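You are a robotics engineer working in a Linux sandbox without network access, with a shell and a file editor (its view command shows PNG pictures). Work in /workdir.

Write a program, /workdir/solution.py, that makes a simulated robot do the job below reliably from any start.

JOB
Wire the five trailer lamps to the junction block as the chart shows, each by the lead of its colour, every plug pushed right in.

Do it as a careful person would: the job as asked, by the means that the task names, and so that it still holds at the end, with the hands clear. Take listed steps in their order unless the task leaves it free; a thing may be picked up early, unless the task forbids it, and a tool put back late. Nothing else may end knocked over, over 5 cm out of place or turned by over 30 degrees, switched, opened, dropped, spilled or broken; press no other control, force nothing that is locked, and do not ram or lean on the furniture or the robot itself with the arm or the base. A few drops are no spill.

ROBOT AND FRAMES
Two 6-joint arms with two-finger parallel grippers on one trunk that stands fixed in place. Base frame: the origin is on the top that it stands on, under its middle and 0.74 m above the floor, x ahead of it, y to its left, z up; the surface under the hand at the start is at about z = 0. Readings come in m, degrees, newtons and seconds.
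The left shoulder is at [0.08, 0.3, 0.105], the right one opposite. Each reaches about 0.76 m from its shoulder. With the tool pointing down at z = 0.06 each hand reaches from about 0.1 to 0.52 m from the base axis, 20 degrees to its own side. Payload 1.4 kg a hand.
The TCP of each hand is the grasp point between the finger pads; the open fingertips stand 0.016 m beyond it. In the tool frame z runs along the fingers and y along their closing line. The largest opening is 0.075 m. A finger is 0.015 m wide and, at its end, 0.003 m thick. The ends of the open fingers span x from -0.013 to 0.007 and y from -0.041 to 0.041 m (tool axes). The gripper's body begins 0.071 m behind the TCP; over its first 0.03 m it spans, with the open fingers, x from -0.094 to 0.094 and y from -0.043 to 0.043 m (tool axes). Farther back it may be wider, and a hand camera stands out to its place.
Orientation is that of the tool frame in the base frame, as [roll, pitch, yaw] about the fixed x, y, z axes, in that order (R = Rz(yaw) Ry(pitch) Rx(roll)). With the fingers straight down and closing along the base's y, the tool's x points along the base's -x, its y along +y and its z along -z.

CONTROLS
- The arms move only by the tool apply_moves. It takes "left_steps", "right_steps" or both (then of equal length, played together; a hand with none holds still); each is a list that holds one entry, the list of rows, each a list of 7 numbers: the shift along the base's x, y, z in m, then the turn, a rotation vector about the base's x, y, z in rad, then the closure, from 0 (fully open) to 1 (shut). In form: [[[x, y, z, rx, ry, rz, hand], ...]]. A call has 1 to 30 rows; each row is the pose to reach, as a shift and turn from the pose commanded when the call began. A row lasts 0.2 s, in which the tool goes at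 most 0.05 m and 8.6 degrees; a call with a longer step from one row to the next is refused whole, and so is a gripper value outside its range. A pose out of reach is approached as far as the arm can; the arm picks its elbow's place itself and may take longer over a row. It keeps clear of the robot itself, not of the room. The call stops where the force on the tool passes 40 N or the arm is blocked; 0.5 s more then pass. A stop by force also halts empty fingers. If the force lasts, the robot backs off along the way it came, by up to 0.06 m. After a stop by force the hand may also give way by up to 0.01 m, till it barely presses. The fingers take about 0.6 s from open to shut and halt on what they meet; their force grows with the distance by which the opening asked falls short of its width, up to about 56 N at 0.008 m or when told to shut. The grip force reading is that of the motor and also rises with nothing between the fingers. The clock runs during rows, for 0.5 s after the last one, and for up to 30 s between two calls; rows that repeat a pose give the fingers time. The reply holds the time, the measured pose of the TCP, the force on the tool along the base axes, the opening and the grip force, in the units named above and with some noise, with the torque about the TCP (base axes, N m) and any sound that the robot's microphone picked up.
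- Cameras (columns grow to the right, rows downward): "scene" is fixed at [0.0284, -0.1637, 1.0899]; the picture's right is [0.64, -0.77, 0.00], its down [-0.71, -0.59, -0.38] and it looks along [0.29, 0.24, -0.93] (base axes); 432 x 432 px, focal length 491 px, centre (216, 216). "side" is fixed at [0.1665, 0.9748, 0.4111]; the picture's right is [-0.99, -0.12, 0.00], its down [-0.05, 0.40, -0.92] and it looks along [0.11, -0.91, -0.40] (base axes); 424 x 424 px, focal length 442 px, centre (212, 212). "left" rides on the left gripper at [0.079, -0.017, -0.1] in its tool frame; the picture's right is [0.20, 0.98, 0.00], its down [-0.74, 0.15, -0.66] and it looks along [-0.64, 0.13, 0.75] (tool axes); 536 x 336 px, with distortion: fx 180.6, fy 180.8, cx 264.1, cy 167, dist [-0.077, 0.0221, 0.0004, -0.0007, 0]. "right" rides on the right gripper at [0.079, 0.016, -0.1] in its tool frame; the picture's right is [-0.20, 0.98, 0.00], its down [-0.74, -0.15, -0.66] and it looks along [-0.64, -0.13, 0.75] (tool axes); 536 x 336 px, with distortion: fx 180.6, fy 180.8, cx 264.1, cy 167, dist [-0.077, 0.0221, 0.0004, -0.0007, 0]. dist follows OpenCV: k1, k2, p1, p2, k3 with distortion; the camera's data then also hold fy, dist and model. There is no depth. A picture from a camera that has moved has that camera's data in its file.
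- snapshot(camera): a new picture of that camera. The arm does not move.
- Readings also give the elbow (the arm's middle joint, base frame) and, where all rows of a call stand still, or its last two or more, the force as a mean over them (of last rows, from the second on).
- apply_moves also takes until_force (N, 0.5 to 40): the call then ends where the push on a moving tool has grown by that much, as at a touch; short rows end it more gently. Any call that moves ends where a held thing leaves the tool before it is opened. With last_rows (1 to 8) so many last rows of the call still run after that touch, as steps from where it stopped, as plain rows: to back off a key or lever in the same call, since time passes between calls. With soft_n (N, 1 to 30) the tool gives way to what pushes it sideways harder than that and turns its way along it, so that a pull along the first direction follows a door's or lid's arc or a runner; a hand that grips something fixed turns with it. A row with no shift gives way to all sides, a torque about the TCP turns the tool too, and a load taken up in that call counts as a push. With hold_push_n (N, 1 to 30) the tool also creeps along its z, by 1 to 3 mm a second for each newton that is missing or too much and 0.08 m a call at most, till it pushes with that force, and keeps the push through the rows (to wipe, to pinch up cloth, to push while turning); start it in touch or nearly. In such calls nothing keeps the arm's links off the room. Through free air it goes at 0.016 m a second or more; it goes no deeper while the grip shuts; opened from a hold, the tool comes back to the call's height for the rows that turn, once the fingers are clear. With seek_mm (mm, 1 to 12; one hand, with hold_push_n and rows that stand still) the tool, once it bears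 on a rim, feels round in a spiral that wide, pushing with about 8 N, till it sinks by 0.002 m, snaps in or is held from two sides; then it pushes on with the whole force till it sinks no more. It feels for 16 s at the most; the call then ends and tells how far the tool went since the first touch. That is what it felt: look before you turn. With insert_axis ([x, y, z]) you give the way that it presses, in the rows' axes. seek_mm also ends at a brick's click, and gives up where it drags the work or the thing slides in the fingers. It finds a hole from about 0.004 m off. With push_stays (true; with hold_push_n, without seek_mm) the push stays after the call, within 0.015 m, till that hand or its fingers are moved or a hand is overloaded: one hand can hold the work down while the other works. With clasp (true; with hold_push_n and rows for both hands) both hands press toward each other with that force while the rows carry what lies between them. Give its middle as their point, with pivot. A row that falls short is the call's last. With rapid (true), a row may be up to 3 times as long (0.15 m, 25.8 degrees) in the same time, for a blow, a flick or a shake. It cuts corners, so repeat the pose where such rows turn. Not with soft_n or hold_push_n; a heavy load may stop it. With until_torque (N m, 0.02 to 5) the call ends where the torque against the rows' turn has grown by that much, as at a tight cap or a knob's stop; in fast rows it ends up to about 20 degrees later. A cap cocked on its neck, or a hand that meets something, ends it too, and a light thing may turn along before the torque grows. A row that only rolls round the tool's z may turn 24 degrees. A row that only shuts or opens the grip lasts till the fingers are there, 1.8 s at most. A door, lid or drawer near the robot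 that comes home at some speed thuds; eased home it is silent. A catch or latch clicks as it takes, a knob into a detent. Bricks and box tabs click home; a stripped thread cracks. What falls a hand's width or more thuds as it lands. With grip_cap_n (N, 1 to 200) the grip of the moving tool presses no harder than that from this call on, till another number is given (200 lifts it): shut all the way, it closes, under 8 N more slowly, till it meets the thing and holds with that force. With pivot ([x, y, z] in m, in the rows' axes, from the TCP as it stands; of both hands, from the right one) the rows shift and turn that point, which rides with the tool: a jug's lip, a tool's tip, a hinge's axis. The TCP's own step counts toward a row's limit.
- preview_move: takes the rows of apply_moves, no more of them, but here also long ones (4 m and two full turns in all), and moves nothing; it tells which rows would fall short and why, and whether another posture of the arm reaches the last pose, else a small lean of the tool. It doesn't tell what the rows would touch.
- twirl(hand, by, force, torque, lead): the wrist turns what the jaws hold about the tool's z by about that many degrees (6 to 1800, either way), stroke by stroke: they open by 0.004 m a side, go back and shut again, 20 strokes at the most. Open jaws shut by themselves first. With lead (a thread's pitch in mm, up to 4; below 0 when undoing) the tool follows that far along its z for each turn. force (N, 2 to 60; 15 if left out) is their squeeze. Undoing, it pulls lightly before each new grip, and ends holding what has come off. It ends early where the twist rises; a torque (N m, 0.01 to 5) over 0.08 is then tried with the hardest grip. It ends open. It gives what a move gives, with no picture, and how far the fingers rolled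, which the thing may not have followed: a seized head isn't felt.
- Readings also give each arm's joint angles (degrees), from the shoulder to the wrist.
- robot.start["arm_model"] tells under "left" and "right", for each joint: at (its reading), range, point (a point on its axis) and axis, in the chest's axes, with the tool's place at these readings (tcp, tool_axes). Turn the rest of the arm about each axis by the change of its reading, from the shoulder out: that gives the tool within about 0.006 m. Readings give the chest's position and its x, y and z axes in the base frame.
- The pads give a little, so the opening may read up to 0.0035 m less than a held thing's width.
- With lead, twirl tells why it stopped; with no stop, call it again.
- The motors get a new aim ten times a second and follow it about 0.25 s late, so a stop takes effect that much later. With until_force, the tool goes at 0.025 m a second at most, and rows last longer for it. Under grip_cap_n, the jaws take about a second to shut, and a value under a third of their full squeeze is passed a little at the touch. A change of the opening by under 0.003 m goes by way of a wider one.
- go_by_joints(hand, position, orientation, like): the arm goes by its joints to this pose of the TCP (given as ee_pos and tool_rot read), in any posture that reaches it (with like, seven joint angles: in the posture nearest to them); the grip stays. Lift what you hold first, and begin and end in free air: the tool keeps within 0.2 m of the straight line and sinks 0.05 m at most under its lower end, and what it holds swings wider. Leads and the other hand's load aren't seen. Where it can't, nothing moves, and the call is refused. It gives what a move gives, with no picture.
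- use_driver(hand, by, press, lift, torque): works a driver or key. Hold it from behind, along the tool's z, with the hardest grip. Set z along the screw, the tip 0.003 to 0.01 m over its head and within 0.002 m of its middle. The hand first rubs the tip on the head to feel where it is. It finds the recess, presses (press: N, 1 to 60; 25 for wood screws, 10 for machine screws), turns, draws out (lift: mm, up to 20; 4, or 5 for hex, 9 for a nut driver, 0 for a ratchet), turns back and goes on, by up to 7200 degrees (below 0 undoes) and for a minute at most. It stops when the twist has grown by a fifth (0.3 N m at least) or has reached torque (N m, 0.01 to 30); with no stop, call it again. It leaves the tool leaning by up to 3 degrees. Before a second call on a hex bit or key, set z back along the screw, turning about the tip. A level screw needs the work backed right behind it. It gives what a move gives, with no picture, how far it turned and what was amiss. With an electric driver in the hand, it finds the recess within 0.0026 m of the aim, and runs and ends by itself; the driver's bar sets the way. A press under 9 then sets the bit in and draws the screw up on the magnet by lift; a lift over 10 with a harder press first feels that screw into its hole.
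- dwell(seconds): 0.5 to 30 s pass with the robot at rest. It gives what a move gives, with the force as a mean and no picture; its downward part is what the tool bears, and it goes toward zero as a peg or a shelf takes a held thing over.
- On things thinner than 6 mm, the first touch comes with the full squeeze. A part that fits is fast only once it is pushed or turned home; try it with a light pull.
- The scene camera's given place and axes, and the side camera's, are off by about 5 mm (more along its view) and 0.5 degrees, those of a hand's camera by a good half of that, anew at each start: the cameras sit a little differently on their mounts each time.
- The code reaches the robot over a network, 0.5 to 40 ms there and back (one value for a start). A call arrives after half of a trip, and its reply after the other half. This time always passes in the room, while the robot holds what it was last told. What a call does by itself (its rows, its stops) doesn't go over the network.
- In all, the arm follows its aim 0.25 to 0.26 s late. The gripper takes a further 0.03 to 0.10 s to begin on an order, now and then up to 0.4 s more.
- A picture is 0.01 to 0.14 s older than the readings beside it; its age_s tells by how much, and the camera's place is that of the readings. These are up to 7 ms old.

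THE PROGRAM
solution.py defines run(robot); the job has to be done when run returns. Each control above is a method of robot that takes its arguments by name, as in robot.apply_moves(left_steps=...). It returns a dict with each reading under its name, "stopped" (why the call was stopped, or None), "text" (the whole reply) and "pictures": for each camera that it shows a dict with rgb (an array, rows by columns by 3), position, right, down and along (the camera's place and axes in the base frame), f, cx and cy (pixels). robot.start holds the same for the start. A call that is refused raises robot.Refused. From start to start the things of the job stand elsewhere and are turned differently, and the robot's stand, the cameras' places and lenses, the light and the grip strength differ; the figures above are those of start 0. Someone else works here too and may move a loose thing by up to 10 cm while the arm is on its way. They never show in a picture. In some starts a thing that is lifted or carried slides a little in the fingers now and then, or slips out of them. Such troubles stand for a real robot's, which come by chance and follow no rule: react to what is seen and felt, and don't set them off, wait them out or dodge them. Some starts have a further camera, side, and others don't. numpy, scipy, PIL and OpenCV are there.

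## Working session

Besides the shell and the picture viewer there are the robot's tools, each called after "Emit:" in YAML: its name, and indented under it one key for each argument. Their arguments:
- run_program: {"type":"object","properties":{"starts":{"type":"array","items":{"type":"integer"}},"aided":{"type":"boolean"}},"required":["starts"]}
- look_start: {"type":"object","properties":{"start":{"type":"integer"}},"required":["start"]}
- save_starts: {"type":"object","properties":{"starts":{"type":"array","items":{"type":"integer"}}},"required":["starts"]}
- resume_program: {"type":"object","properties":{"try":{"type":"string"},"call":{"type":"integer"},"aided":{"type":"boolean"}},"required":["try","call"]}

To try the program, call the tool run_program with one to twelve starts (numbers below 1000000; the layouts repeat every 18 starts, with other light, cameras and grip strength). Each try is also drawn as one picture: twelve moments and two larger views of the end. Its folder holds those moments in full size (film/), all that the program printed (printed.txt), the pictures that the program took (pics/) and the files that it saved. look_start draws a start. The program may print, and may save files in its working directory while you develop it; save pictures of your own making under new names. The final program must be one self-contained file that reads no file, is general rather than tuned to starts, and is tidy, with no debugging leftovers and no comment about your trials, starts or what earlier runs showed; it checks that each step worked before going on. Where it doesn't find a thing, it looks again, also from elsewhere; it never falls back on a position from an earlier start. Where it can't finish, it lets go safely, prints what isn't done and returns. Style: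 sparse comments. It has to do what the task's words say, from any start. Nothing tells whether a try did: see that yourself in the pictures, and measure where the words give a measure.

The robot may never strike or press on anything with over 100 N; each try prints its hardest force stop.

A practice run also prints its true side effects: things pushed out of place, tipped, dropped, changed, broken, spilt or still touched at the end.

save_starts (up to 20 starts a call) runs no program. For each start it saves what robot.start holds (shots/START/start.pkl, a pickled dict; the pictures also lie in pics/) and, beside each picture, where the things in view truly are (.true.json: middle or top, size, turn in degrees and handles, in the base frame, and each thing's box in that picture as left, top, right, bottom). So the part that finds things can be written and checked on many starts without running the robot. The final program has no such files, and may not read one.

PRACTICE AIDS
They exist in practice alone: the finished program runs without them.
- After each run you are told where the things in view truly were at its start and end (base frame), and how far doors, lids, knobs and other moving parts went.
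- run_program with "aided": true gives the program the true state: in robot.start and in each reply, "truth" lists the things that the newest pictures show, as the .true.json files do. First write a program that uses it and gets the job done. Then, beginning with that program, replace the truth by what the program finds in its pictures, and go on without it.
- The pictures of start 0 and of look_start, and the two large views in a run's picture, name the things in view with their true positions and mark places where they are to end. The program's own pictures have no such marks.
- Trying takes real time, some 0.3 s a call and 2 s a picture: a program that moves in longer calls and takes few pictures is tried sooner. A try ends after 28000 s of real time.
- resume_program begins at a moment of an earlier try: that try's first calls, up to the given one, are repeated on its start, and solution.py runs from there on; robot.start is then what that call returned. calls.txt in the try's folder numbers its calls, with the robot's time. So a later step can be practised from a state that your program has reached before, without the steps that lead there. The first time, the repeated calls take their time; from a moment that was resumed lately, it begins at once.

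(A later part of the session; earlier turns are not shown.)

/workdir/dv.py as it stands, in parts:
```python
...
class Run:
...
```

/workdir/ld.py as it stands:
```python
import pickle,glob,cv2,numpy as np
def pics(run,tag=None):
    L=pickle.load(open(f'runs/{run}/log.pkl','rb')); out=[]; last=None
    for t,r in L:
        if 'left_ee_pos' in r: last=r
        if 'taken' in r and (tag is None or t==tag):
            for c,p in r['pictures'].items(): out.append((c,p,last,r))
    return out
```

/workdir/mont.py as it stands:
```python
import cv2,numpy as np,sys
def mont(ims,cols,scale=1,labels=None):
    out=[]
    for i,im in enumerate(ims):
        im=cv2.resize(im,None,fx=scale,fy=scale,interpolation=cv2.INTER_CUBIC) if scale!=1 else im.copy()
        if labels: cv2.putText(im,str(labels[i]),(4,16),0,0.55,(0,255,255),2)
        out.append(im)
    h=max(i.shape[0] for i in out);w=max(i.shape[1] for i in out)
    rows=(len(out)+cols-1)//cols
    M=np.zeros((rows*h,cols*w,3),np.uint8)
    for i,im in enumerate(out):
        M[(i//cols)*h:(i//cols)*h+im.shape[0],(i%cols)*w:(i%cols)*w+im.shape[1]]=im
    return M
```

Emit:
run_program:
  starts: [0,1,2,3,5,7,8,10,11,14,15,17]
  aided: true

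```text
start 0: the program ran to its end; ended at 706 s after 586 calls; force stops 0; side effects: none; picture: runs/008_start0/film.png
truly, at the start (base frame, m): yellow lead middle [0.389, 0.022, 0.003]; yellow plug middle [0.396, 0.323, 0.007], turned -39.0 degrees; yellow plug middle [0.381, -0.279, 0.007], turned -5.0 degrees; white lead middle [0.169, 0.188, 0.003]; white plug middle [0.183, 0.488, 0.007], turned -2.0 degrees; white plug middle [0.156, -0.112, 0.007], turned -5.0 degrees; brown lead middle [0.365, 0.134, 0.003]; brown plug middle [0.366, 0.435, 0.007], turned -4.0 degrees; brown plug middle [0.363, -0.167, 0.007], turned -3.0 degrees; green lead middle [0.298, -0.081, 0.004]; green plug middle [0.245, 0.213, 0.007], turned 179.0 degrees; green plug middle [0.343, -0.376, 0.007], turned -5.0 degrees; blue lead middle [0.281, 0.121, 0.003]; blue plug middle [0.302, 0.421, 0.007], turned -152.0 degrees; blue plug middle [0.263, -0.178, 0.007], turned -79.0 degrees; wiring chart middle [0.648, 0.11, 0.133], turned -92.0 degrees
truly, at the end (base frame, m): yellow lead middle [0.323, 0.272, 0.017]; yellow plug middle [0.416, 0.46, 0.034], turned 95.0 degrees; yellow plug middle [0.416, 0.23, 0.034], turned -91.0 degrees; white lead middle [0.267, 0.087, 0.016]; white plug middle [0.416, 0.19, 0.034], turned 148.0 degrees; white plug middle [0.416, -0.035, 0.035], turned -10.0 degrees; brown lead middle [0.337, 0.214, 0.018]; brown plug middle [0.416, 0.335, 0.034], turned -40.0 degrees; brown plug middle [0.416, 0.15, 0.034], turned -142.0 degrees; green lead middle [0.292, -0.084, 0.015]; green plug middle [0.416, 0.11, 0.034], turned 87.0 degrees; green plug middle [0.416, -0.28, 0.034], turned -87.0 degrees; blue lead middle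 [0.309, 0.03, 0.017]; blue plug middle [0.416, 0.07, 0.034], turned 158.0 degrees; blue plug middle [0.416, -0.155, 0.034], turned 88.0 degrees
All ten plugs are in.

start 1: the program ran to its end; ended at 904 s after 722 calls; force stops 0; side effects: none; picture: runs/008_start1/film.png
truly, at the start (base frame, m): yellow lead middle [0.391, -0.013, 0.003]; yellow plug middle [0.394, 0.288, 0.007], turned -12.0 degrees; yellow plug middle [0.387, -0.313, 0.007], turned -3.0 degrees; white lead middle [0.168, 0.053, 0.005]; white plug middle [0.196, 0.352, 0.007], turned -179.0 degrees; white plug middle [0.162, -0.245, 0.007], turned 9.0 degrees; brown lead middle [0.378, 0.14, 0.003]; brown plug middle [0.37, 0.441, 0.007], turned 25.0 degrees; brown plug middle [0.374, -0.16, 0.007], turned 17.0 degrees; green lead middle [0.184, 0.111, 0.005]; green plug middle [0.131, 0.404, 0.007], turned 179.0 degrees; green plug middle [0.259, -0.18, 0.007], turned 10.0 degrees; blue lead middle [0.318, 0.102, 0.003]; blue plug middle [0.339, 0.402, 0.007], turned -146.0 degrees; blue plug middle [0.297, -0.198, 0.007], turned -9.0 degrees; wiring chart middle [0.65, 0.043, 0.133], turned -92.0 degrees
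truly, at the end (base frame, m): yellow lead middle [0.305, 0.221, 0.025]; yellow plug middle [0.416, 0.41, 0.034], turned -90.0 degrees; yellow plug middle [0.416, 0.18, 0.034], turned -91.0 degrees; white lead middle [0.266, 0.022, 0.019]; white plug middle [0.416, 0.14, 0.034], turned 90.0 degrees; white plug middle [0.416, -0.085, 0.034], turned 90.0 degrees; brown lead middle [0.278, 0.214, 0.017]; brown plug middle [0.416, 0.285, 0.034], turned -90.0 degrees; brown plug middle [0.416, 0.1, 0.034], turned -165.0 degrees; green lead middle [0.292, -0.136, 0.017]; green plug middle [0.415, 0.06, 0.033], turned 92.0 degrees; blue lead middle [0.294, -0.029, 0.018]; blue plug middle [0.416, 0.02, 0.034], turned 84.0 degrees; blue plug middle [0.416, -0.205, 0.034], turned -90.0 degrees
All ten plugs are in.

start 2: the program ran to its end; ended at 1223 s after 1030 calls; force stops 0; side effects: none; picture: runs/008_start2/film.png
truly, at the start (base frame, m): yellow lead middle [0.335, -0.08, 0.003]; yellow plug middle [0.305, 0.219, 0.007], turned -179.0 degrees; yellow plug middle [0.369, -0.379, 0.007], turned -10.0 degrees; white lead middle [0.277, 0.148, 0.003]; white plug middle [0.337, 0.441, 0.007], turned -30.0 degrees; white plug middle [0.218, -0.146, 0.007], turned -31.0 degrees; brown lead middle [0.362, 0.012, 0.004]; brown plug middle [0.379, 0.312, 0.007], turned -178.0 degrees; brown plug middle [0.345, -0.288, 0.007], turned -95.0 degrees; green lead middle [0.203, -0.022, 0.003]; green plug middle [0.253, 0.275, 0.007], turned -17.0 degrees; green plug middle [0.153, -0.318, 0.007], turned -16.0 degrees; blue lead middle [0.269, 0.126, 0.004]; blue plug middle [0.273, 0.427, 0.007], turned 0.0 degrees; blue plug middle [0.263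, -0.174, 0.007], turned -175.0 degrees; wiring chart middle [0.645, 0.071, 0.133], turned -90.0 degrees
truly, at the end (base frame, m): yellow lead middle [0.325, 0.216, 0.02]; yellow plug middle [0.416, 0.41, 0.034], turned -83.0 degrees; yellow plug middle [0.416, 0.18, 0.034], turned -90.0 degrees; white lead middle [0.301, 0.089, 0.014]; white plug middle [0.416, 0.14, 0.034], turned -50.0 degrees; white plug middle [0.416, -0.085, 0.033], turned -160.0 degrees; brown lead middle [0.3, 0.128, 0.013]; brown plug middle [0.415, 0.285, 0.033], turned 29.0 degrees; brown plug middle [0.416, 0.1, 0.034], turned -90.0 degrees; green lead middle [0.311, -0.1, 0.018]; green plug middle [0.416, 0.06, 0.034], turned -24.0 degrees; green plug middle [0.416, -0.33, 0.034], turned -106.0 degrees; blue lead middle [0.312, -0.018, 0.016]; blue plug middle [0.416, 0.02, 0.034], turned 48.0 degrees; blue plug middle [0.416, -0.205, 0.033], turned -92.0 degrees
All ten plugs are in.

start 3: the program ran to its end; ended at 1913 s after 1462 calls; force stops 0; side effects: none; picture: runs/008_start3/film.png
truly, at the start (base frame, m): yellow lead middle [0.368, -0.037, 0.003]; yellow plug middle [0.387, 0.261, 0.007], turned -177.0 degrees; yellow plug middle [0.35, -0.337, 0.007], turned -3.0 degrees; white lead middle [0.169, 0.113, 0.003]; white plug middle [0.183, 0.414, 0.007], turned -2.0 degrees; white plug middle [0.157, -0.187, 0.007], turned -5.0 degrees; brown lead middle [0.365, 0.171, 0.006]; brown plug middle [0.37, 0.47, 0.007], turned 2.0 degrees; brown plug middle [0.333, -0.128, 0.007], turned 176.0 degrees; green lead middle [0.361, 0.038, 0.004]; green plug middle [0.333, 0.328, 0.007], turned -11.0 degrees; green plug middle [0.396, -0.252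, 0.007], turned -11.0 degrees; blue lead middle [0.317, 0.09, 0.003]; blue plug middle [0.364, 0.387, 0.007], turned -167.0 degrees; blue plug middle [0.269, -0.207, 0.007], turned -25.0 degrees; wiring chart middle [0.643, 0.007, 0.133], turned -89.0 degrees
truly, at the end (base frame, m): yellow lead middle [0.328, 0.24, 0.026]; yellow plug middle [0.416, 0.41, 0.034], turned -84.0 degrees; yellow plug middle [0.416, 0.18, 0.034], turned -90.0 degrees; white lead middle [0.313, 0.044, 0.024]; white plug middle [0.416, 0.14, 0.034], turned -72.0 degrees; white plug middle [0.416, -0.085, 0.034], turned 101.0 degrees; brown lead middle [0.289, 0.209, 0.012]; brown plug middle [0.416, 0.285, 0.033], turned 94.0 degrees; brown plug middle [0.416, 0.1, 0.034], turned -90.0 degrees; green lead middle [0.351, -0.101, 0.032]; green plug middle [0.416, 0.059, 0.034], turned -88.0 degrees; green plug middle [0.416, -0.33, 0.034], turned 64.0 degrees; blue lead middle [0.336, 0.0, 0.02]; blue plug middle [0.416, 0.02, 0.034], turned 55.0 degrees; blue plug middle [0.416, -0.205, 0.034], turned 92.0 degrees
All ten plugs are in.

start 5: the program ran to its end; ended at 1477 s after 1258 calls; force stops 0; side effects: none; picture: runs/008_start5/film.png
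truly, at the start (base frame, m): yellow lead middle [0.323, -0.11, 0.005]; yellow plug middle [0.266, 0.185, 0.007], turned -126.0 degrees; yellow plug middle [0.357, -0.408, 0.007], turned 5.0 degrees; white lead middle [0.202, 0.02, 0.004]; white plug middle [0.222, 0.319, 0.007], turned -6.0 degrees; white plug middle [0.182, -0.279, 0.007], turned -2.0 degrees; brown lead middle [0.307, 0.058, 0.004]; brown plug middle [0.281, 0.355, 0.007], turned -34.0 degrees; brown plug middle [0.33, -0.24, 0.007], turned -100.0 degrees; green lead middle [0.206, -0.097, 0.004]; green plug middle [0.24, 0.198, 0.007], turned -12.0 degrees; green plug middle [0.156, -0.39, 0.007], turned -24.0 degrees; blue lead middle [0.385, -0.007, 0.003]; blue plug middle [0.379, 0.294, 0.007], turned -140.0 degrees; blue plug middle [0.391, -0.308, 0.007], turned -4.0 degrees; wiring chart middle [0.654, -0.06, 0.133], turned -90.0 degrees
truly, at the end (base frame, m): yellow lead middle [0.328, 0.11, 0.025]; yellow plug middle [0.416, 0.31, 0.034], turned -117.0 degrees; yellow plug middle [0.416, 0.08, 0.034], turned -90.0 degrees; white lead middle [0.302, -0.122, 0.018]; white plug middle [0.416, 0.04, 0.034], turned 23.0 degrees; white plug middle [0.416, -0.185, 0.034], turned -49.0 degrees; brown lead middle [0.305, 0.017, 0.015]; brown plug middle [0.416, 0.185, 0.034], turned -111.0 degrees; brown plug middle [0.416, 0.0, 0.034], turned -86.0 degrees; green lead middle [0.304, -0.21, 0.014]; green plug middle [0.416, -0.04, 0.034], turned 89.0 degrees; green plug middle [0.416, -0.43, 0.033], turned -151.0 degrees; blue lead middle [0.354, -0.103, 0.024]; blue plug middle [0.416, -0.08, 0.035], turned 131.0 degrees; blue plug middle [0.416, -0.305, 0.034], turned -89.0 degrees
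All ten plugs are in.

start 7: the program ran to its end; ended at 1153 s after 893 calls; force stops 0; side effects: none; picture: runs/008_start7/film.png
truly, at the start (base frame, m): yellow lead middle [0.335, -0.017, 0.003]; yellow plug middle [0.301, 0.28, 0.007], turned -111.0 degrees; yellow plug middle [0.369, -0.313, 0.007], turned -24.0 degrees; white lead middle [0.192, 0.074, 0.005]; white plug middle [0.215, 0.364, 0.007], turned 14.0 degrees; white plug middle [0.117, -0.213, 0.007], turned 173.0 degrees; brown lead middle [0.331, 0.109, 0.004]; brown plug middle [0.321, 0.409, 0.007], turned 10.0 degrees; brown plug middle [0.334, -0.192, 0.007], turned 179.0 degrees; green lead middle [0.176, 0.086, 0.003]; green plug middle [0.116, 0.378, 0.007], turned -25.0 degrees; green plug middle [0.237, -0.206, 0.007], turned -83.0 degrees; blue lead middle [0.276, 0.056, 0.003]; blue plug middle [0.256, 0.356, 0.007], turned -153.0 degrees; blue plug middle [0.297, -0.244, 0.007], turned 1.0 degrees; wiring chart middle [0.657, 0.074, 0.133], turned -90.0 degrees
truly, at the end (base frame, m): yellow lead middle [0.292, 0.235, 0.016]; yellow plug middle [0.416, 0.41, 0.034], turned 79.0 degrees; yellow plug middle [0.416, 0.18, 0.034], turned -50.0 degrees; white lead middle [0.29, 0.071, 0.019]; white plug middle [0.416, 0.14, 0.034], turned -91.0 degrees; white plug middle [0.415, -0.085, 0.035], turned 18.0 degrees; brown lead middle [0.282, 0.175, 0.017]; brown plug middle [0.416, 0.285, 0.034], turned -91.0 degrees; brown plug middle [0.416, 0.1, 0.034], turned -80.0 degrees; green lead middle [0.299, -0.136, 0.017]; green plug middle [0.416, 0.06, 0.034], turned -166.0 degrees; green plug middle [0.416, -0.33, 0.034], turned 85.0 degrees; blue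 lead middle [0.272, -0.066, 0.014]; blue plug middle [0.416, 0.02, 0.034], turned -134.0 degrees; blue plug middle [0.416, -0.205, 0.034], turned 9.0 degrees
All ten plugs are in.

start 8: the program ran to its end; ended at 1674 s after 1317 calls; force stops 0; side effects: none; picture: runs/008_start8/film.png
truly, at the start (base frame, m): yellow lead middle [0.206, 0.078, 0.003]; yellow plug middle [0.205, 0.379, 0.007], turned 35.0 degrees; yellow plug middle [0.207, -0.222, 0.007], turned -24.0 degrees; white lead middle [0.117, 0.106, 0.003]; white plug middle [0.119, 0.407, 0.007], turned 11.0 degrees; white plug middle [0.118, -0.195, 0.007], turned 3.0 degrees; brown lead middle [0.283, 0.032, 0.003]; brown plug middle [0.272, 0.332, 0.007], turned 65.0 degrees; brown plug middle [0.292, -0.269, 0.007], turned 52.0 degrees; green lead middle [0.13, -0.085, 0.003]; green plug middle [0.13, 0.214, 0.007], turned -7.0 degrees; green plug middle [0.128, -0.386, 0.007], turned -12.0 degrees; blue lead middle [0.22, -0.085, 0.003]; blue plug middle [0.222, 0.213, 0.007], turned -175.0 degrees; blue plug middle [0.174, -0.38, 0.007], turned 125.0 degrees; wiring chart middle [0.543, -0.02, 0.133], turned -90.0 degrees
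truly, at the end (base frame, m): yellow lead middle [0.211, 0.171, 0.014]; yellow plug middle [0.316, 0.36, 0.034], turned -49.0 degrees; yellow plug middle [0.316, 0.13, 0.034], turned 74.0 degrees; white lead middle [0.217, -0.062, 0.018]; white plug middle [0.316, 0.09, 0.034], turned -51.0 degrees; white plug middle [0.316, -0.135, 0.035], turned 47.0 degrees; brown lead middle [0.197, 0.08, 0.015]; brown plug middle [0.316, 0.235, 0.034], turned -10.0 degrees; brown plug middle [0.316, 0.05, 0.033], turned 114.0 degrees; green lead middle [0.195, -0.169, 0.016]; green plug middle [0.316, 0.01, 0.034], turned -90.0 degrees; green plug middle [0.316, -0.38, 0.034], turned -90.0 degrees; blue lead middle [0.199, -0.106, 0.012]; blue plug middle [0.316, -0.03, 0.034], turned 1.0 degrees; blue plug middle [0.316, -0.255, 0.033], turned 176.0 degrees
All ten plugs are in.

start 10: the program ran to its end; ended at 1599 s after 1315 calls; force stops 0; side effects: none; picture: runs/008_start10/film.png
truly, at the start (base frame, m): yellow lead middle [0.368, 0.045, 0.003]; yellow plug middle [0.394, 0.342, 0.007], turned -160.0 degrees; yellow plug middle [0.35, -0.254, 0.007], turned -12.0 degrees; white lead middle [0.246, 0.229, 0.004]; white plug middle [0.284, 0.527, 0.007], turned -10.0 degrees; white plug middle [0.219, -0.07, 0.007], turned 180.0 degrees; brown lead middle [0.353, 0.172, 0.004]; brown plug middle [0.364, 0.449, 0.007], turned -37.0 degrees; brown plug middle [0.401, -0.109, 0.007], turned -13.0 degrees; green lead middle [0.188, 0.073, 0.003]; green plug middle [0.225, 0.372, 0.007], turned -100.0 degrees; green plug middle [0.152, -0.225, 0.007], turned -10.0 degrees; blue lead middle [0.251, 0.165, 0.003]; blue plug middle [0.202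, 0.46, 0.007], turned 24.0 degrees; blue plug middle [0.282, -0.131, 0.007], turned -3.0 degrees
truly, at the end (base frame, m): yellow lead middle [0.317, 0.277, 0.02]; yellow plug middle [0.416, 0.46, 0.034], turned -91.0 degrees; yellow plug middle [0.416, 0.23, 0.034], turned -90.0 degrees; white lead middle [0.298, 0.1, 0.03]; white plug middle [0.416, 0.19, 0.034], turned 78.0 degrees; white plug middle [0.416, -0.035, 0.034], turned 94.0 degrees; brown lead middle [0.341, 0.274, 0.025]; brown plug middle [0.416, 0.335, 0.034], turned -90.0 degrees; brown plug middle [0.415, 0.15, 0.033], turned -83.0 degrees; green lead middle [0.312, -0.051, 0.018]; green plug middle [0.416, 0.11, 0.033], turned 21.0 degrees; green plug middle [0.416, -0.28, 0.034], turned -177.0 degrees; blue lead middle [0.297, 0.019, 0.014]; blue plug middle [0.416, 0.07, 0.034], turned -67.0 degrees; blue plug middle [0.416, -0.155, 0.033], turned 175.0 degrees
All ten plugs are in.

start 11: the program ran to its end; ended at 872 s after 709 calls; force stops 0; side effects: none; picture: runs/008_start11/film.png
truly, at the start (base frame, m): yellow lead middle [0.384, -0.063, 0.005]; yellow plug middle [0.396, 0.238, 0.007], turned 172.0 degrees; yellow plug middle [0.394, -0.363, 0.007], turned 9.0 degrees; white lead middle [0.269, 0.07, 0.003]; white plug middle [0.318, 0.367, 0.007], turned -9.0 degrees; white plug middle [0.22, -0.227, 0.007], turned -12.0 degrees; brown lead middle [0.372, 0.115, 0.005]; brown plug middle [0.356, 0.415, 0.007], turned 122.0 degrees; brown plug middle [0.379, -0.185, 0.01], turned -140.0 degrees; green lead middle [0.2, -0.002, 0.003]; green plug middle [0.229, 0.297, 0.007], turned -8.0 degrees; green plug middle [0.17, -0.301, 0.007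], turned -11.0 degrees; blue lead middle [0.381, 0.008, 0.004]; blue plug middle [0.385, 0.308, 0.007], turned 13.0 degrees; blue plug middle [0.358, -0.291, 0.007], turned 25.0 degrees; wiring chart middle [0.646, -0.019, 0.133], turned -89.0 degrees
truly, at the end (base frame, m): yellow lead middle [0.346, 0.166, 0.024]; yellow plug middle [0.416, 0.36, 0.034], turned 91.0 degrees; yellow plug middle [0.416, 0.13, 0.035], turned -91.0 degrees; white lead middle [0.317, 0.053, 0.02]; white plug middle [0.416, 0.09, 0.034], turned -46.0 degrees; white plug middle [0.416, -0.135, 0.034], turned 86.0 degrees; brown lead middle [0.326, 0.224, 0.015]; brown plug middle [0.416, 0.235, 0.033], turned -88.0 degrees; brown plug middle [0.416, 0.05, 0.034], turned -94.0 degrees; green lead middle [0.292, -0.18, 0.015]; green plug middle [0.416, 0.01, 0.034], turned 127.0 degrees; green plug middle [0.416, -0.38, 0.034], turned -100.0 degrees; blue lead middle [0.34, -0.093, 0.016]; blue plug middle [0.416, -0.03, 0.034], turned 99.0 degrees; blue plug middle [0.416, -0.255, 0.034], turned 91.0 degrees
All ten plugs are in.

start 14: the program ran to its end; ended at 756 s after 603 calls; force stops 0; side effects: none; picture: runs/008_start14/film.png
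truly, at the start (base frame, m): yellow lead middle [0.398, 0.013, 0.003]; yellow plug middle [0.395, 0.313, 0.007], turned -37.0 degrees; yellow plug middle [0.401, -0.288, 0.007], turned -3.0 degrees; white lead middle [0.206, 0.102, 0.003]; white plug middle [0.191, 0.401, 0.007], turned -170.0 degrees; white plug middle [0.226, -0.198, 0.007], turned 6.0 degrees; brown lead middle [0.345, 0.021, 0.003]; brown plug middle [0.337, 0.321, 0.007], turned -3.0 degrees; brown plug middle [0.351, -0.28, 0.007], turned -2.0 degrees; green lead middle [0.234, -0.102, 0.005]; green plug middle [0.18, 0.192, 0.007], turned 11.0 degrees; green plug middle [0.292, -0.395, 0.007], turned -168.0 degrees; blue lead middle [0.302, -0.052, 0.003]; blue plug middle [0.27, 0.247, 0.007], turned -135.0 degrees; blue plug middle [0.334, -0.351, 0.007], turned 1.0 degrees; wiring chart middle [0.647, -0.008, 0.133], turned -91.0 degrees
truly, at the end (base frame, m): yellow lead middle [0.297, 0.19, 0.01]; yellow plug middle [0.416, 0.36, 0.034], turned 17.0 degrees; yellow plug middle [0.416, 0.13, 0.034], turned -88.0 degrees; white lead middle [0.276, 0.004, 0.014]; white plug middle [0.416, 0.09, 0.034], turned -90.0 degrees; white plug middle [0.416, -0.135, 0.033], turned 95.0 degrees; brown lead middle [0.267, 0.116, 0.014]; brown plug middle [0.416, 0.235, 0.034], turned -148.0 degrees; brown plug middle [0.416, 0.05, 0.034], turned -93.0 degrees; green lead middle [0.311, -0.17, 0.016]; green plug middle [0.416, 0.01, 0.034], turned -90.0 degrees; green plug middle [0.416, -0.38, 0.034], turned -141.0 degrees; blue lead middle [0.267, -0.15, 0.013]; blue plug middle [0.416, -0.03, 0.034], turned -113.0 degrees; blue plug middle [0.416, -0.255, 0.033], turned 152.0 degrees
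All ten plugs are in.

start 15: the program ran to its end; ended at 1324 s after 1126 calls; force stops 0; side effects: none; picture: runs/008_start15/film.png
truly, at the start (base frame, m): yellow lead middle [0.381, -0.084, 0.003]; yellow plug middle [0.385, 0.217, 0.007], turned -39.0 degrees; yellow plug middle [0.376, -0.384, 0.007], turned -4.0 degrees; white lead middle [0.229, 0.177, 0.004]; white plug middle [0.276, 0.472, 0.007], turned -19.0 degrees; white plug middle [0.18, -0.117, 0.007], turned -179.0 degrees; brown lead middle [0.398, 0.019, 0.003]; brown plug middle [0.402, 0.32, 0.007], turned -5.0 degrees; brown plug middle [0.393, -0.282, 0.007], turned -4.0 degrees; green lead middle [0.178, 0.124, 0.003]; green plug middle [0.105, 0.415, 0.007], turned -1.0 degrees; green plug middle [0.243, -0.169, 0.007], turned -15.0 degrees; blue lead middle [0.248, 0.002, 0.004]; blue plug middle [0.204, 0.297, 0.007], turned -29.0 degrees; blue plug middle [0.281, -0.296, 0.007], turned -112.0 degrees; wiring chart middle [0.649, 0.04, 0.133], turned -91.0 degrees
truly, at the end (base frame, m): yellow lead middle [0.337, 0.203, 0.02]; yellow plug middle [0.416, 0.409, 0.034], turned -88.0 degrees; yellow plug middle [0.415, 0.18, 0.035], turned 3.0 degrees; white lead middle [0.3, 0.097, 0.016]; white plug middle [0.416, 0.14, 0.034], turned 16.0 degrees; white plug middle [0.416, -0.085, 0.034], turned -91.0 degrees; brown lead middle [0.319, 0.137, 0.016]; brown plug middle [0.415, 0.285, 0.035], turned 89.0 degrees; brown plug middle [0.416, 0.1, 0.034], turned 88.0 degrees; green lead middle [0.292, -0.133, 0.015]; green plug middle [0.416, 0.06, 0.034], turned 55.0 degrees; green plug middle [0.416, -0.33, 0.034], turned 177.0 degrees; blue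 lead middle [0.282, -0.061, 0.013]; blue plug middle [0.416, 0.02, 0.034], turned -91.0 degrees; blue plug middle [0.416, -0.205, 0.034], turned -90.0 degrees
All ten plugs are in.

start 17: the program ran to its end; ended at 1345 s after 1110 calls; force stops 1, the hardest at 53 N; side effects: none; picture: runs/008_start17/film.png
truly, at the start (base frame, m): yellow lead middle [0.316, -0.153, 0.003]; yellow plug middle [0.321, 0.148, 0.007], turned -39.0 degrees; yellow plug middle [0.31, -0.453, 0.007], turned -4.0 degrees; white lead middle [0.187, 0.069, 0.003]; white plug middle [0.164, 0.369, 0.007], turned 11.0 degrees; white plug middle [0.209, -0.232, 0.007], turned 10.0 degrees; brown lead middle [0.378, -0.082, 0.003]; brown plug middle [0.378, 0.219, 0.007], turned -4.0 degrees; brown plug middle [0.378, -0.382, 0.007], turned -3.0 degrees; green lead middle [0.181, -0.065, 0.003]; green plug middle [0.155, 0.235, 0.007], turned 20.0 degrees; green plug middle [0.21, -0.364, 0.007], turned 6.0 degrees; blue lead middle [0.268, -0.038, 0.003]; blue plug middle [0.239, 0.262, 0.007], turned -136.0 degrees; blue plug middle [0.297, -0.337, 0.007], turned 1.0 degrees; wiring chart middle [0.655, -0.085, 0.133], turned -91.0 degrees
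truly, at the end (base frame, m): yellow lead middle [0.289, 0.142, 0.015]; yellow plug middle [0.416, 0.31, 0.034], turned 91.0 degrees; yellow plug middle [0.416, 0.08, 0.034], turned 76.0 degrees; white lead middle [0.269, -0.086, 0.015]; white plug middle [0.416, 0.04, 0.034], turned -90.0 degrees; white plug middle [0.416, -0.185, 0.034], turned -91.0 degrees; brown lead middle [0.336, 0.149, 0.025]; brown plug middle [0.416, 0.185, 0.035], turned -140.0 degrees; brown plug middle [0.416, 0.0, 0.034], turned -121.0 degrees; green lead middle [0.292, -0.232, 0.013]; green plug middle [0.416, -0.04, 0.035], turned 166.0 degrees; green plug middle [0.415, -0.43, 0.033], turned -141.0 degrees; blue lead middle [0.317, -0.112, 0.016]; blue plug middle [0.416, -0.08, 0.034], turned -92.0 degrees; blue plug middle [0.416, -0.305, 0.034], turned 128.0 degrees
All ten plugs are in.
```

```bash
cd /workdir; cp -r src src_v3; for s in 0 1 2 3 5 7 8 10 11 14 15 17; do f=runs/008_start$s/dbg.txt; echo -n "$s: "; for k in GRASP "> (array" HOME MISS "NOT IN" LOST CROWDED UNREACH BAD SLIPPED DROPPED SCAN "NO ROUTE" DETOUR HOOKED REFUSED passed blocked " pop" "REVIEW 1" PRESS "pressed False"; do echo -n "$k=$(grep -c "$k" $f) "; done; tail -1 $f; done
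```

```text
0: GRASP=11 > (array=0 HOME=10 MISS=7 NOT IN=1 LOST=0 CROWDED=0 UNREACH=0 BAD=0 SLIPPED=0 DROPPED=0 SCAN=0 NO ROUTE=0 DETOUR=0 HOOKED=0 REFUSED=0 passed=0 blocked=0  pop=0 REVIEW 1=0 PRESS=10 pressed False=0 [586] real 1423.445
1: GRASP=20 > (array=4 HOME=11 MISS=1 NOT IN=0 LOST=3 CROWDED=1 UNREACH=1 BAD=0 SLIPPED=0 DROPPED=0 SCAN=1 NO ROUTE=0 DETOUR=0 HOOKED=0 REFUSED=0 passed=0 blocked=0  pop=1 REVIEW 1=1 PRESS=10 pressed False=0 [722] real 1774.441
2: GRASP=21 > (array=3 HOME=10 MISS=20 NOT IN=4 LOST=3 CROWDED=1 UNREACH=0 BAD=0 SLIPPED=0 DROPPED=0 SCAN=0 NO ROUTE=0 DETOUR=0 HOOKED=0 REFUSED=0 passed=0 blocked=0  pop=0 REVIEW 1=0 PRESS=10 pressed False=0 [1030] real 2553.515
3: GRASP=45 > (array=14 HOME=11 MISS=16 NOT IN=2 LOST=17 CROWDED=2 UNREACH=0 BAD=0 SLIPPED=0 DROPPED=0 SCAN=4 NO ROUTE=0 DETOUR=0 HOOKED=0 REFUSED=0 passed=0 blocked=0  pop=1 REVIEW 1=1 PRESS=10 pressed False=0 [1462] real 3595.938
5: GRASP=24 > (array=6 HOME=10 MISS=26 NOT IN=4 LOST=4 CROWDED=0 UNREACH=0 BAD=1 SLIPPED=0 DROPPED=0 SCAN=1 NO ROUTE=0 DETOUR=0 HOOKED=0 REFUSED=0 passed=0 blocked=0  pop=0 REVIEW 1=0 PRESS=10 pressed False=0 [1258] real 3388.975
7: GRASP=26 > (array=6 HOME=10 MISS=7 NOT IN=1 LOST=6 CROWDED=2 UNREACH=2 BAD=0 SLIPPED=0 DROPPED=0 SCAN=2 NO ROUTE=0 DETOUR=0 HOOKED=0 REFUSED=0 passed=0 blocked=0  pop=0 REVIEW 1=0 PRESS=10 pressed False=0 [893] real 2194.774
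8: GRASP=31 > (array=12 HOME=10 MISS=14 NOT IN=2 LOST=10 CROWDED=2 UNREACH=1 BAD=0 SLIPPED=0 DROPPED=0 SCAN=9 NO ROUTE=5 DETOUR=0 HOOKED=0 REFUSED=0 passed=0 blocked=0  pop=0 REVIEW 1=0 PRESS=10 pressed False=0 [1317] real 3208.172
10: GRASP=33 > (array=10 HOME=12 MISS=25 NOT IN=5 LOST=8 CROWDED=0 UNREACH=0 BAD=3 SLIPPED=0 DROPPED=0 SCAN=2 NO ROUTE=0 DETOUR=0 HOOKED=0 REFUSED=0 passed=0 blocked=2  pop=2 REVIEW 1=2 PRESS=10 pressed False=0 [1315] real 3269.085
11: GRASP=16 > (array=2 HOME=10 MISS=7 NOT IN=1 LOST=3 CROWDED=0 UNREACH=0 BAD=0 SLIPPED=0 DROPPED=0 SCAN=0 NO ROUTE=0 DETOUR=0 HOOKED=0 REFUSED=0 passed=0 blocked=0  pop=0 REVIEW 1=0 PRESS=10 pressed False=0 [709] real 1698.985
14: GRASP=15 > (array=1 HOME=10 MISS=5 NOT IN=1 LOST=3 CROWDED=0 UNREACH=0 BAD=0 SLIPPED=0 DROPPED=0 SCAN=0 NO ROUTE=0 DETOUR=0 HOOKED=0 REFUSED=0 passed=0 blocked=0  pop=0 REVIEW 1=0 PRESS=10 pressed False=0 [603] real 1503.343
15: GRASP=23 > (array=6 HOME=10 MISS=20 NOT IN=4 LOST=2 CROWDED=0 UNREACH=1 BAD=0 SLIPPED=0 DROPPED=0 SCAN=1 NO ROUTE=0 DETOUR=0 HOOKED=0 REFUSED=0 passed=0 blocked=0  pop=0 REVIEW 1=0 PRESS=10 pressed False=0 [1126] real 2572.851
17: GRASP=24 > (array=6 HOME=12 MISS=17 NOT IN=3 LOST=2 CROWDED=1 UNREACH=0 BAD=1 SLIPPED=0 DROPPED=0 SCAN=1 NO ROUTE=0 DETOUR=0 HOOKED=0 REFUSED=0 passed=1 blocked=0  pop=2 REVIEW 1=2 PRESS=10 pressed False=0 [1110] real 2899.619
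```

```bash
cd /workdir; f=runs/008_start0/dbg.txt; n=$(grep -n MISS $f | head -1 | cut -d: -f1); sed -n "$((n-52)),$((n+75))p" $f | grep -v "^\[[0-9]*\] sight" | cut -c1-175
```

```text
[151]  mv r 2 [ 4. -0.2 -1. ] [0. 0. 0.] -> t199.9 [ 407.3 -280.3 38.9] F [-5.7 0.7 2.1] w12.2 
[152]  mv r 2 [ 4. 0. -0.5] [0. 0. 0.] -> t200.8 [ 408.7 -280.3 38.7] F [-9.7 -0.3 7.6] w12.2 
[152] contact -0.881 
[153]  mv r 5 [36.7 1.8 21.6] [ 0.6 -9. -0. ] -> t202.3 [ 411.9 -280.1 41.1] F [-4.8 0.5 -0.2] w12.2 
[153] push 8.566 moved [0.2 0.2 1.6] [ 0.2 -0.1 0.2] 
[154]  mv r 3 [11.1 0.3 7.3] [ 0.1 -3. -0.1] -> t203.4 [ 413.7 -279.8 41.3] F [-11.5 -0.6 -3.3] w12.2 
[154] push 10.964 moved [2. 0.5 1.8] [ 0.3 -0.4 0.1] 
[155]  mv r 3 [10. 0.3 7.3] [ 0.1 -2.8 -0.1] -> t204.6 [ 416.3 -279.1 41.6] F [-9.1 0. -5.6] w12.2 snap
[155] push 13.191 moved [4.6 1.2 2.1] [ 0.2 -1.1 0.1] snap
[156]  mv r 5 [-63. -1.8 -35.8] [-0.6 16.4 0.6] -> t206.1 [ 412.9 -279.6 39.4] F [ 0.5 0. -2.7] w12.2 
[156] relaxed [ 1.2 0.7 -0.1]
[157]  mv r 1 [ 1.2 0.7 -0.1] [ 0.3 -0.3 0.3] -> t206.8 [ 412.9 -280. 39.3] F [3.7 0.2 0.7] w12.2 
[158]  mv r 2 [0. 0. 0.] [0. 0. 0.] -> t208.0 [ 412.2 -279.9 39.3] F [ 2. -0.4 -0.1] w23.0 
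[159]  mv r 5 [-10.5 0.9 45. ] [0. 0. 0.] -> t209.5 [ 402.2 -279.6 84.3] F [ 0. 0.6 -1.1] w23.0 
[160] gap right tail green dist 0.171 fill 1.000 score 1.000 1.210 true (415 -280 34) tilt 90
[160] HOME right tail green 0.001 true (415 -280 34) tilt 90
[160] travel right 9
[161]  mv r 10 [-202.4 -121.3 65.6] [-1. 26.3 5.2] -> t212.3 [ 199.3 -400.6 151.5] F [ 3.5 -1.6 2.2] w29.9 
[165] plugs ye(373,424|103|0.96) wh(184,487|88|0.98) wh(157,-123|-96|0.86) br(346,464|111|0.91) gr(244,180|92|0.88) bl(265,-179|-92|0.87)
[165] options br>left side:1.0 bl>right side:1.7 gr>4:1.7 wh>2:2.1 wh>plate:2.2 br>left side(relay):2.9
[165] GRASP brown left behind 0.017 [346.4 462.5 6.5] 111.290 flip 0 lean 35 roll -9 -> left side entry 0 cost 0.300
[165] travel left 19
[166]  mv l 16 [124.8 44.5 -32.6] [ 24.6 -21.1 98. ] -> t222.9 [324.4 444.1 116.9] F [2.9 1.5 1.9] w29.8 
[167]  mv l 4 [ 21.6 11.8 -22.9] [ 5.5 -7.1 11.2] -> t224.3 [346.4 455.8 94.8] F [-0.4 0.6 1.6] w29.8 
[168] refind [338.8 462.5 -0.6] 109.848 pitch -1.886 0.920 0.898 true (342 467 7) tilt 90
[168] room [25. 25.]
[169]  mv l 3 [ -7.2 0.6 -48.3] [-1.5 -0.6 -1.1] -> t225.7 [338.9 456.8 46.2] F [-1.7 -1.6 -1.1] w22.9 
[170] refind [340.1 465.7 -0.1] 110.319 pitch 0.117 0.904 0.963 true (342 467 7) tilt 90
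[170] room [25. 25.]
[171]  mv l 2 [ 1.5 2.6 -15.4] [1.7 0.7 0.2] -> t226.8 [340.4 459.3 30.2] F [0.9 0.6 1.7] w22.9 
[172] down 0 along -4.744 up -14.426 pitch 0.477 0.756 true (342 467 7) tilt 90
[173]  mv l 4 [ 2.5 -4.2 -14.4] [ 0. -0. 0.4] -> t228.2 [342.9 455. 16.6] F [1. 0.1 1. ] w22.9 
[174] down 1 along -0.995 up 0.756 pitch -1.392 0.778 true (342 467 7) tilt 90
[175]  mv l 3 [ 0. 0. -1.8] [0. 0. 0.] -> t229.4 [342.7 456.2 15.7] F [ 1.6 -0.9 5.4] w12.7 
[176]  mv l 5 [ 6.5 -16.8 45. ] [ 0. 0. -0.] -> t230.9 [349.6 438.3 58.5] F [ 0.6 0.6 -1.8] w12.7 
[176] held [-3.7 0. -1.9] lean 36.829
[176] travel left 23
[177]  mv l 19 [ 20.9 -133.4 53.9] [ 3.  7.6 -106.4] -> t235.3 [370.6 306.3 111.8] F [ 0.3 -0.2 1.7] w12.7 
[178]  mv l 5 [ 2.2 -6. -58.3] [ 1.5 -1.8 -6.5] -> t236.8 [372.8 300.3 54.9] F [-0.4 -0.3 1.7] w12.7 
[179] hold [-7.3 -0.7 -3.3] lean 54.246 0.692 tip [-37.7 -34.5 2.7] true (379 302 45) tilt 91
[180]  mv l 5 [16.5 34.7 -4.7] [ -0.8 -12.6 -0.1] -> t239.0 [389.2 334.8 49.6] F [1.6 0.5 0.6] w12.7 
[181] hold [-6.2 -0.5 -4. ] lean 53.857 0.769 tip [-17. -0.4 1.9] true (397 335 41) tilt 103
[182]  mv l 3 [8. 0.9 0.6] [0. 0. 0.] -> t240.5 [396.2 335.3 49.7] F [-3. -0.6 -0.5] w12.7 
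[183] hold [-6.9 -0.3 -3.8] lean 53.899 0.815 tip [-10.9 1. 2.2] true (404 336 42) tilt 103
[183] aim [-0. 0.4 -0.7]
[184]  mv l 2 [ 4. -0.6 -0. ] [0. 0. 0.] -> t241.7 [399.1 334.6 48.8] F [-1.9 1. 1.6] w12.7 
[185]  mv l 2 [ 4. -0.2 -0.7] [0. 0. 0.] -> t242.7 [399.3 334.2 46.1] F [-8.6 -0.6 0.7] w12.7 
[185] contact -7.903 
[185] MISS 0 0.001 true (407 336 38) tilt 102
[186]  mv l 3 [-12. -0. 0.] [-0. 0. 0.] -> t243.8 [393. 334.4 48.2] F [2.9 1. 1.3] w12.7 
[187]  mv l 2 [-2.8 -0.4 4.8] [ 0.6 -0.4 0.3] -> t244.7 [390.1 333.7 53.8] F [-1.7 -0.5 -2.2] w12.7 
[188] hold [-6.6 -0.3 -4.1] lean 54.177 0.824 tip [-16. -0.7 6.1] true (398 335 46) tilt 103
[189]  mv l 2 [ 7. 1.1 -1.1] [-0. 0. 0.] -> t245.9 [396.9 333.9 52.5] F [-2.2 0. 0. ] w12.7 
[190] hold [-6.7 -0.4 -4. ] lean 54.277 0.817 tip [-9.7 -0.1 4.9] true (405 335 45) tilt 103
[190] aim [ 0. -0.6 -0.2]
[191]  mv l 2 [ 4. 0.4 -0.5] [0. 0. 0.] -> t247.2 [398.8 334.2 50.8] F [-3.8 1.2 -0.8] w12.6 
[192]  mv l 2 [ 4. -0.2 -0.7] [0. 0. 0.] -> t248.2 [399.3 334.3 47.7] F [-5.3 0.8 -1.2] w12.6 
[192] contact -7.667 
[192] MISS 0 0.004 true (407 336 39) tilt 102
[193]  mv l 3 [-12. -0. 0.] [0. 0. 0.] -> t249.3 [392.3 334.8 49.8] F [ 4.7 -0.5 -0.5] w12.6 
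[194]  mv l 2 [-2.3 -0.8 -1.5] [-0.1 -0.4 -0.1] -> t250.2 [390.5 333.6 49.4] F [3.3 0.3 0.1] w12.6 
[195] hold [-6.6 -0.2 -3.9] lean 52.723 0.679 tip [-15.8 -0.9 2.5] true (399 334 41) tilt 103
[196]  mv l 2 [ 6.8 1.3 -2.6] [-0. 0. -0.] -> t251.5 [396.5 335.5 47.3] F [-2.2 -2. -0.2] w12.6 
[197] hold [-7.4 -0.1 -4.3] lean 53.876 0.577 tip [-10.3 0. -0.4] true (405 335 39) tilt 103
[197] aim [ 0. -0.4 -0.6]
[198]  mv l 2 [ 4. 0.3 -0. ] [0. 0. 0.] -> t252.8 [398.9 335.8 45.6] F [0.4 0.1 2.7] w12.6 
[199]  mv l 2 [ 4. -0.2 -0.7] [0. 0. 0.] -> t253.7 [399.3 334.7 41.7] F [-6.7 -0.4 -0.4] w12.3 
[199] contact -8.119 
[199] MISS 0 -0.002 true (407 336 33) tilt 102
[200]  mv l 3 [-12. -0. 0.] [0. 0. 0.] -> t254.8 [393. 334.9 46.2] F [ 5. 1. -0.1] w12.3 
[201]  mv l 2 [-2.5 3.1 5. ] [0.3 0.1 0.1] -> t255.7 [391.7 338.7 51.3] F [-0.1 -0.3 -1.8] w12.2 
[202] hold [-7. -0. -4.3] lean 55.751 0.824 tip [-15. 3.6 2.6] true (400 339 43) tilt 103
[203]  mv l 2 [ 6. -0.7 -0.1] [0. 0. 0.] -> t257.0 [397.2 338.4 52.5] F [-2.8 0.8 -0.4] w12.2 
[204] hold [-4.7 0.1 -5.4] lean 58.002 0.840 tip [-7.2 4.7 2.7] true (405 340 45) tilt 103
[204] aim [-0. 1.9 0.4]
[205]  mv l 2 [-0.3 -1.9 -0.4] [0. 0. 0.] -> t258.2 [397.3 336.4 51.7] F [-0.6 0.4 0.3] w12.2 
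[206] hold [-3.6 0.3 -5.8] lean 57.786 0.885 tip [-5.9 3. 2. ] true (405 338 44) tilt 103
[206] aim [-0. 0.2 0. ]
[207]  mv l 2 [ 4. -0.4 -0.7] [0. 0. 0.] -> t259.5 [398.7 335.6 49.3] F [-3. 1.4 -1.4] w11.9 
[208]  mv l 2 [ 4. -0.1 -0.3] [0. 0. 0.] -> t260.4 [399.1 335.5 46.5] F [-5.9 0. 0.2] w11.9 
[208] contact -4.468 
[208] MISS 0.003 0.001 true (407 337 38) tilt 102
[209]  mv l 3 [-12. -0. 0.] [ 0. 0. -0.] -> t261.5 [392. 335.4 49. ] F [2.4 0.6 1. ] w11.9 
[210]  mv l 2 [-5.3 -4.3 4.3] [-0.1 0.1 -0.2] -> t262.5 [388.3 332.1 54.8] F [ 1.2 0.7 -0.9] w11.9 
[211] hold [-2.7 0.1 -6. ] lean 58.978 0.846 tip [-13.9 -1.6 4.7] true (397 333 47) tilt 104
[212]  mv l 2 [ 4.9 -0.5 -2.1] [0. 0. 0.] -> t263.7 [391.9 330.4 52.1] F [-2.8 0.8 -1.1] w11.9 
[213] hold [-4.4 -0. -5.7] lean 59.950 0.696 tip [-12.3 -3.5 1.3] true (400 332 44) tilt 103
[213] aim [ 0. -1.7 -1.9]
[214]  mv l 2 [4.8 1.4 1. ] [0. 0. 0.] -> t265.0 [396.3 331.7 52.3] F [-3.2 -0.5 -0.4] w11.9 
[215] hold [-6.1 -0.2 -5. ] lean 60.320 0.833 tip [-9.6 -3. 1.5] true (405 332 44) tilt 103
[215] aim [ 0. -1. -1.3]
[216]  mv l 2 [3.6 0.8 0.6] [-0. 0. 0.] -> t266.2 [398.7 332.5 52.2] F [-3.8 -1.3 -0.9] w11.8 
[217] hold [-6.2 -0.2 -5. ] lean 61.575 0.760 tip [-7.6 -2.6 0.6] true (407 333 44) tilt 103
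[217] aim [ 0. -0.5 -1.9]
[218]  mv l 2 [4. 0.3 1.1] [0. 0. 0.] -> t267.5 [399.1 331.9 51. ] F [-3.7 -0.2 -0.1] w11.8 
[218] contact -7.738 
[218] MISS -0.003 0.001 true (407 333 42) tilt 102
[219]  mv l 3 [-12. -0. 0.] [0. 0. 0.] -> t268.6 [391.8 332.9 53.3] F [ 3.4 0.3 -0.1] w11.8 
[219] NOT IN
[219] travel left 23
[220]  mv l 24 [-113.7 78.7 -10.6] [-10.1 -4.7 101.9] -> t274.5 [279.5 410.6 46.2] F [-0.2 1. 1.8] w11.8 
[221]  mv l 2 [ 0.3 1.8 -14.1] [ 0.6 -0.1 0.2] -> t275.4 [280.1 412.3 31.8] F [-0.3 -0.5 0.7] w11.8 
[222]  mv l 2 [-0.3 0.1 -4.7] [0. 0. 0.] -> t276.3 [280.1 412.2 26.2] F [-0.1 -0.6 2. ] w11.8 
[223]  mv l 2 [ 0. 0. -4.] [0. 0. 0.] -> t277.3 [280. 412.9 22.5] F [-0.4 -0.3 1. ] w11.8 
[224]  mv l 2 [ 0. 0. -4.] [0. 0. 0.] -> t278.2 [279.8 413. 18.7] F [0.2 0. 2. ] w11.8 
[225]  mv l 2 [ 0. 0. -4.] [0. 0. 0.] -> t279.1 [279.7 413.6 16.6] F [-2.5 -1.6 5.5] w11.8 
[226]  mv l 2 [ 0. 0. -4.] [0. 0. 0.] -> t280.0 [279.8 415.3 15.2] F [-1.6 -4.2 14.7] w11.8 
[226] touch -6.000 [-0. 2.9 -1.9]
[227]  mv l 1 [0. 0. 2.9] [0. 0. 0.] -> t280.8 [280.4 415.9 16. ] F [-0.4 -2.9 5. ] w11.8 
[228]  mv l 2 [0. 0. 0.] [0. 0. 0.] -> t281.7 [280.1 415.1 14.8] F [ 0.6 0. -1. ] w23.0 
[229]  mv l 5 [ 1.8 -10.3 45. ] [-0. 0. 0.] -> t283.2 [281. 403.9 58.6] F [-0.4 1.4 -2.1] w23.0 
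[229] travel left 20
[230]  mv l 18 [-81.7 -6. 89.3] [-31.9 39.2 -91.3] -> t287.4 [200.2 397.6 147.5] F [ 0. -1.7 0.4] w30.4 
```

```bash
cd /workdir; cat t20.py; python3 - <<'EOF'
from dv import *
r=Run('008_start0')
n=[n for n in sorted(r.keeps) if any(t=='held' for t,k in r.keeps[n])][2]
print([t for t in r.calls[n][2]['truth'] if 'plug' in t['name']][:2])
EOF
```

```text
from dv import *
import sys,dv
dv.dbg=lambda *a:None
for d in sorted(glob.glob(f'runs/{sys.argv[1]}_start*')):
    r=Run(d.split('/')[1]); b=[k for n in r.keeps for t,k in r.keeps[n] if t=='board'][0]; B=Board(b['origin'],b['yaw'])
    last={}
    for n in sorted(r.calls):
        for t in r.calls[n][2].get('truth') or []:
            if 'plug' in t['name'] and abs(t['centre'][2]-0.034)<0.0015 and abs(t['tilt']-90)<6:
                l=B.local(t['centre']); name=min(SOCKETS,key=lambda k:abs(SOCKETS[k]-l[1]))
                if abs(l[0]+0.0155)<0.015: last[name]=np.array(t['centre'])
    xs=[c[0] for c in last.values()]; X0=np.median(xs); Y0=np.median([c[1]-SOCKETS[k] for k,c in last.items()])
    seq=[(n,t,k) for n in sorted(r.keeps) for t,k in r.keeps[n]]; first=False
    for i,(n,t,k) in enumerate(seq):
        if t=='ref': first=True; nref=n
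        if t=='held' and first:
            nxt=[r.calls[m] for m in range(n+1,n+3)]
            if nxt[1][0]=='snapshot': continue
            first=False; p=Plug(k['colour'],k['front'],k['axis']).moved(*k['tool']); pred=B.local(p.at(0.0155))-[-0.0155,SOCKETS[k['name']],SOCKET_Z]
            home=last.get(k['name'],np.array([X0,Y0+SOCKETS[k['name']],0]))*[1,1,0]+0.0345*Z
            T=min([t for t in r.calls[n][2]['truth'] if t['name']==k['colour']+' plug'],key=lambda t:np.linalg.norm(t['centre']-home)); e=(T['centre']-home-pred)*1e3
            Tr=[t for t in r.calls[nref][2]['truth'] if t['name']==k['colour']+' plug']; Tr=max(Tr,key=lambda t:t['centre'][2])
            ok=any('snap' in str(r.calls[m][2].get('heard')) for m in range(n+1,n+4)); A=attitude(0,LEAN)
            L=r.shots[n][2]; h=r.shots[n][0]; fx=np.degrees(turn_of(k['tool'][1]@rpy(L[h+'_tool_rot']).T))
            print('%2s %4d %-10s %s %s err x%5.1f y%5.1f z%5.1f tilt %3.0f (ref %3.0f) tipz%5.1f | held %4.1f %4.1f a%4.1f | fix pitch %4.1f yaw %4.1f F%5.1f'%(d.split('start')[1],n,k['name'],h[0],'ok ' if ok else 'BAD',*e,T['tilt'],Tr['tilt'],(T['centre'][2]-0.0345)*1e3+24*np.sin(np.radians(T['tilt']-90)),*((A@(k['front']-PAD))[[0,2]]*1e3),(A@k['axis'])[2]*57.3,fx[1],fx[2],L[h+'_ft_force'][0] if h+'_ft_force' in L else 0))
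[{'name': 'yellow plug', 'centre': [0.396, 0.323, 0.007], 'size': [0.013, 0.013, 0.048], 'yaw': 13.0, 'tilt': 90, 'foot_top_z': [0.0, 0.013]}, {'name': 'yellow plug', 'centre': [0.381, -0.279, 0.007], 'size': [0.013, 0.013, 0.048], 'yaw': -2.0, 'tilt': 90, 'foot_top_z': [0.0, 0.013]}]
```

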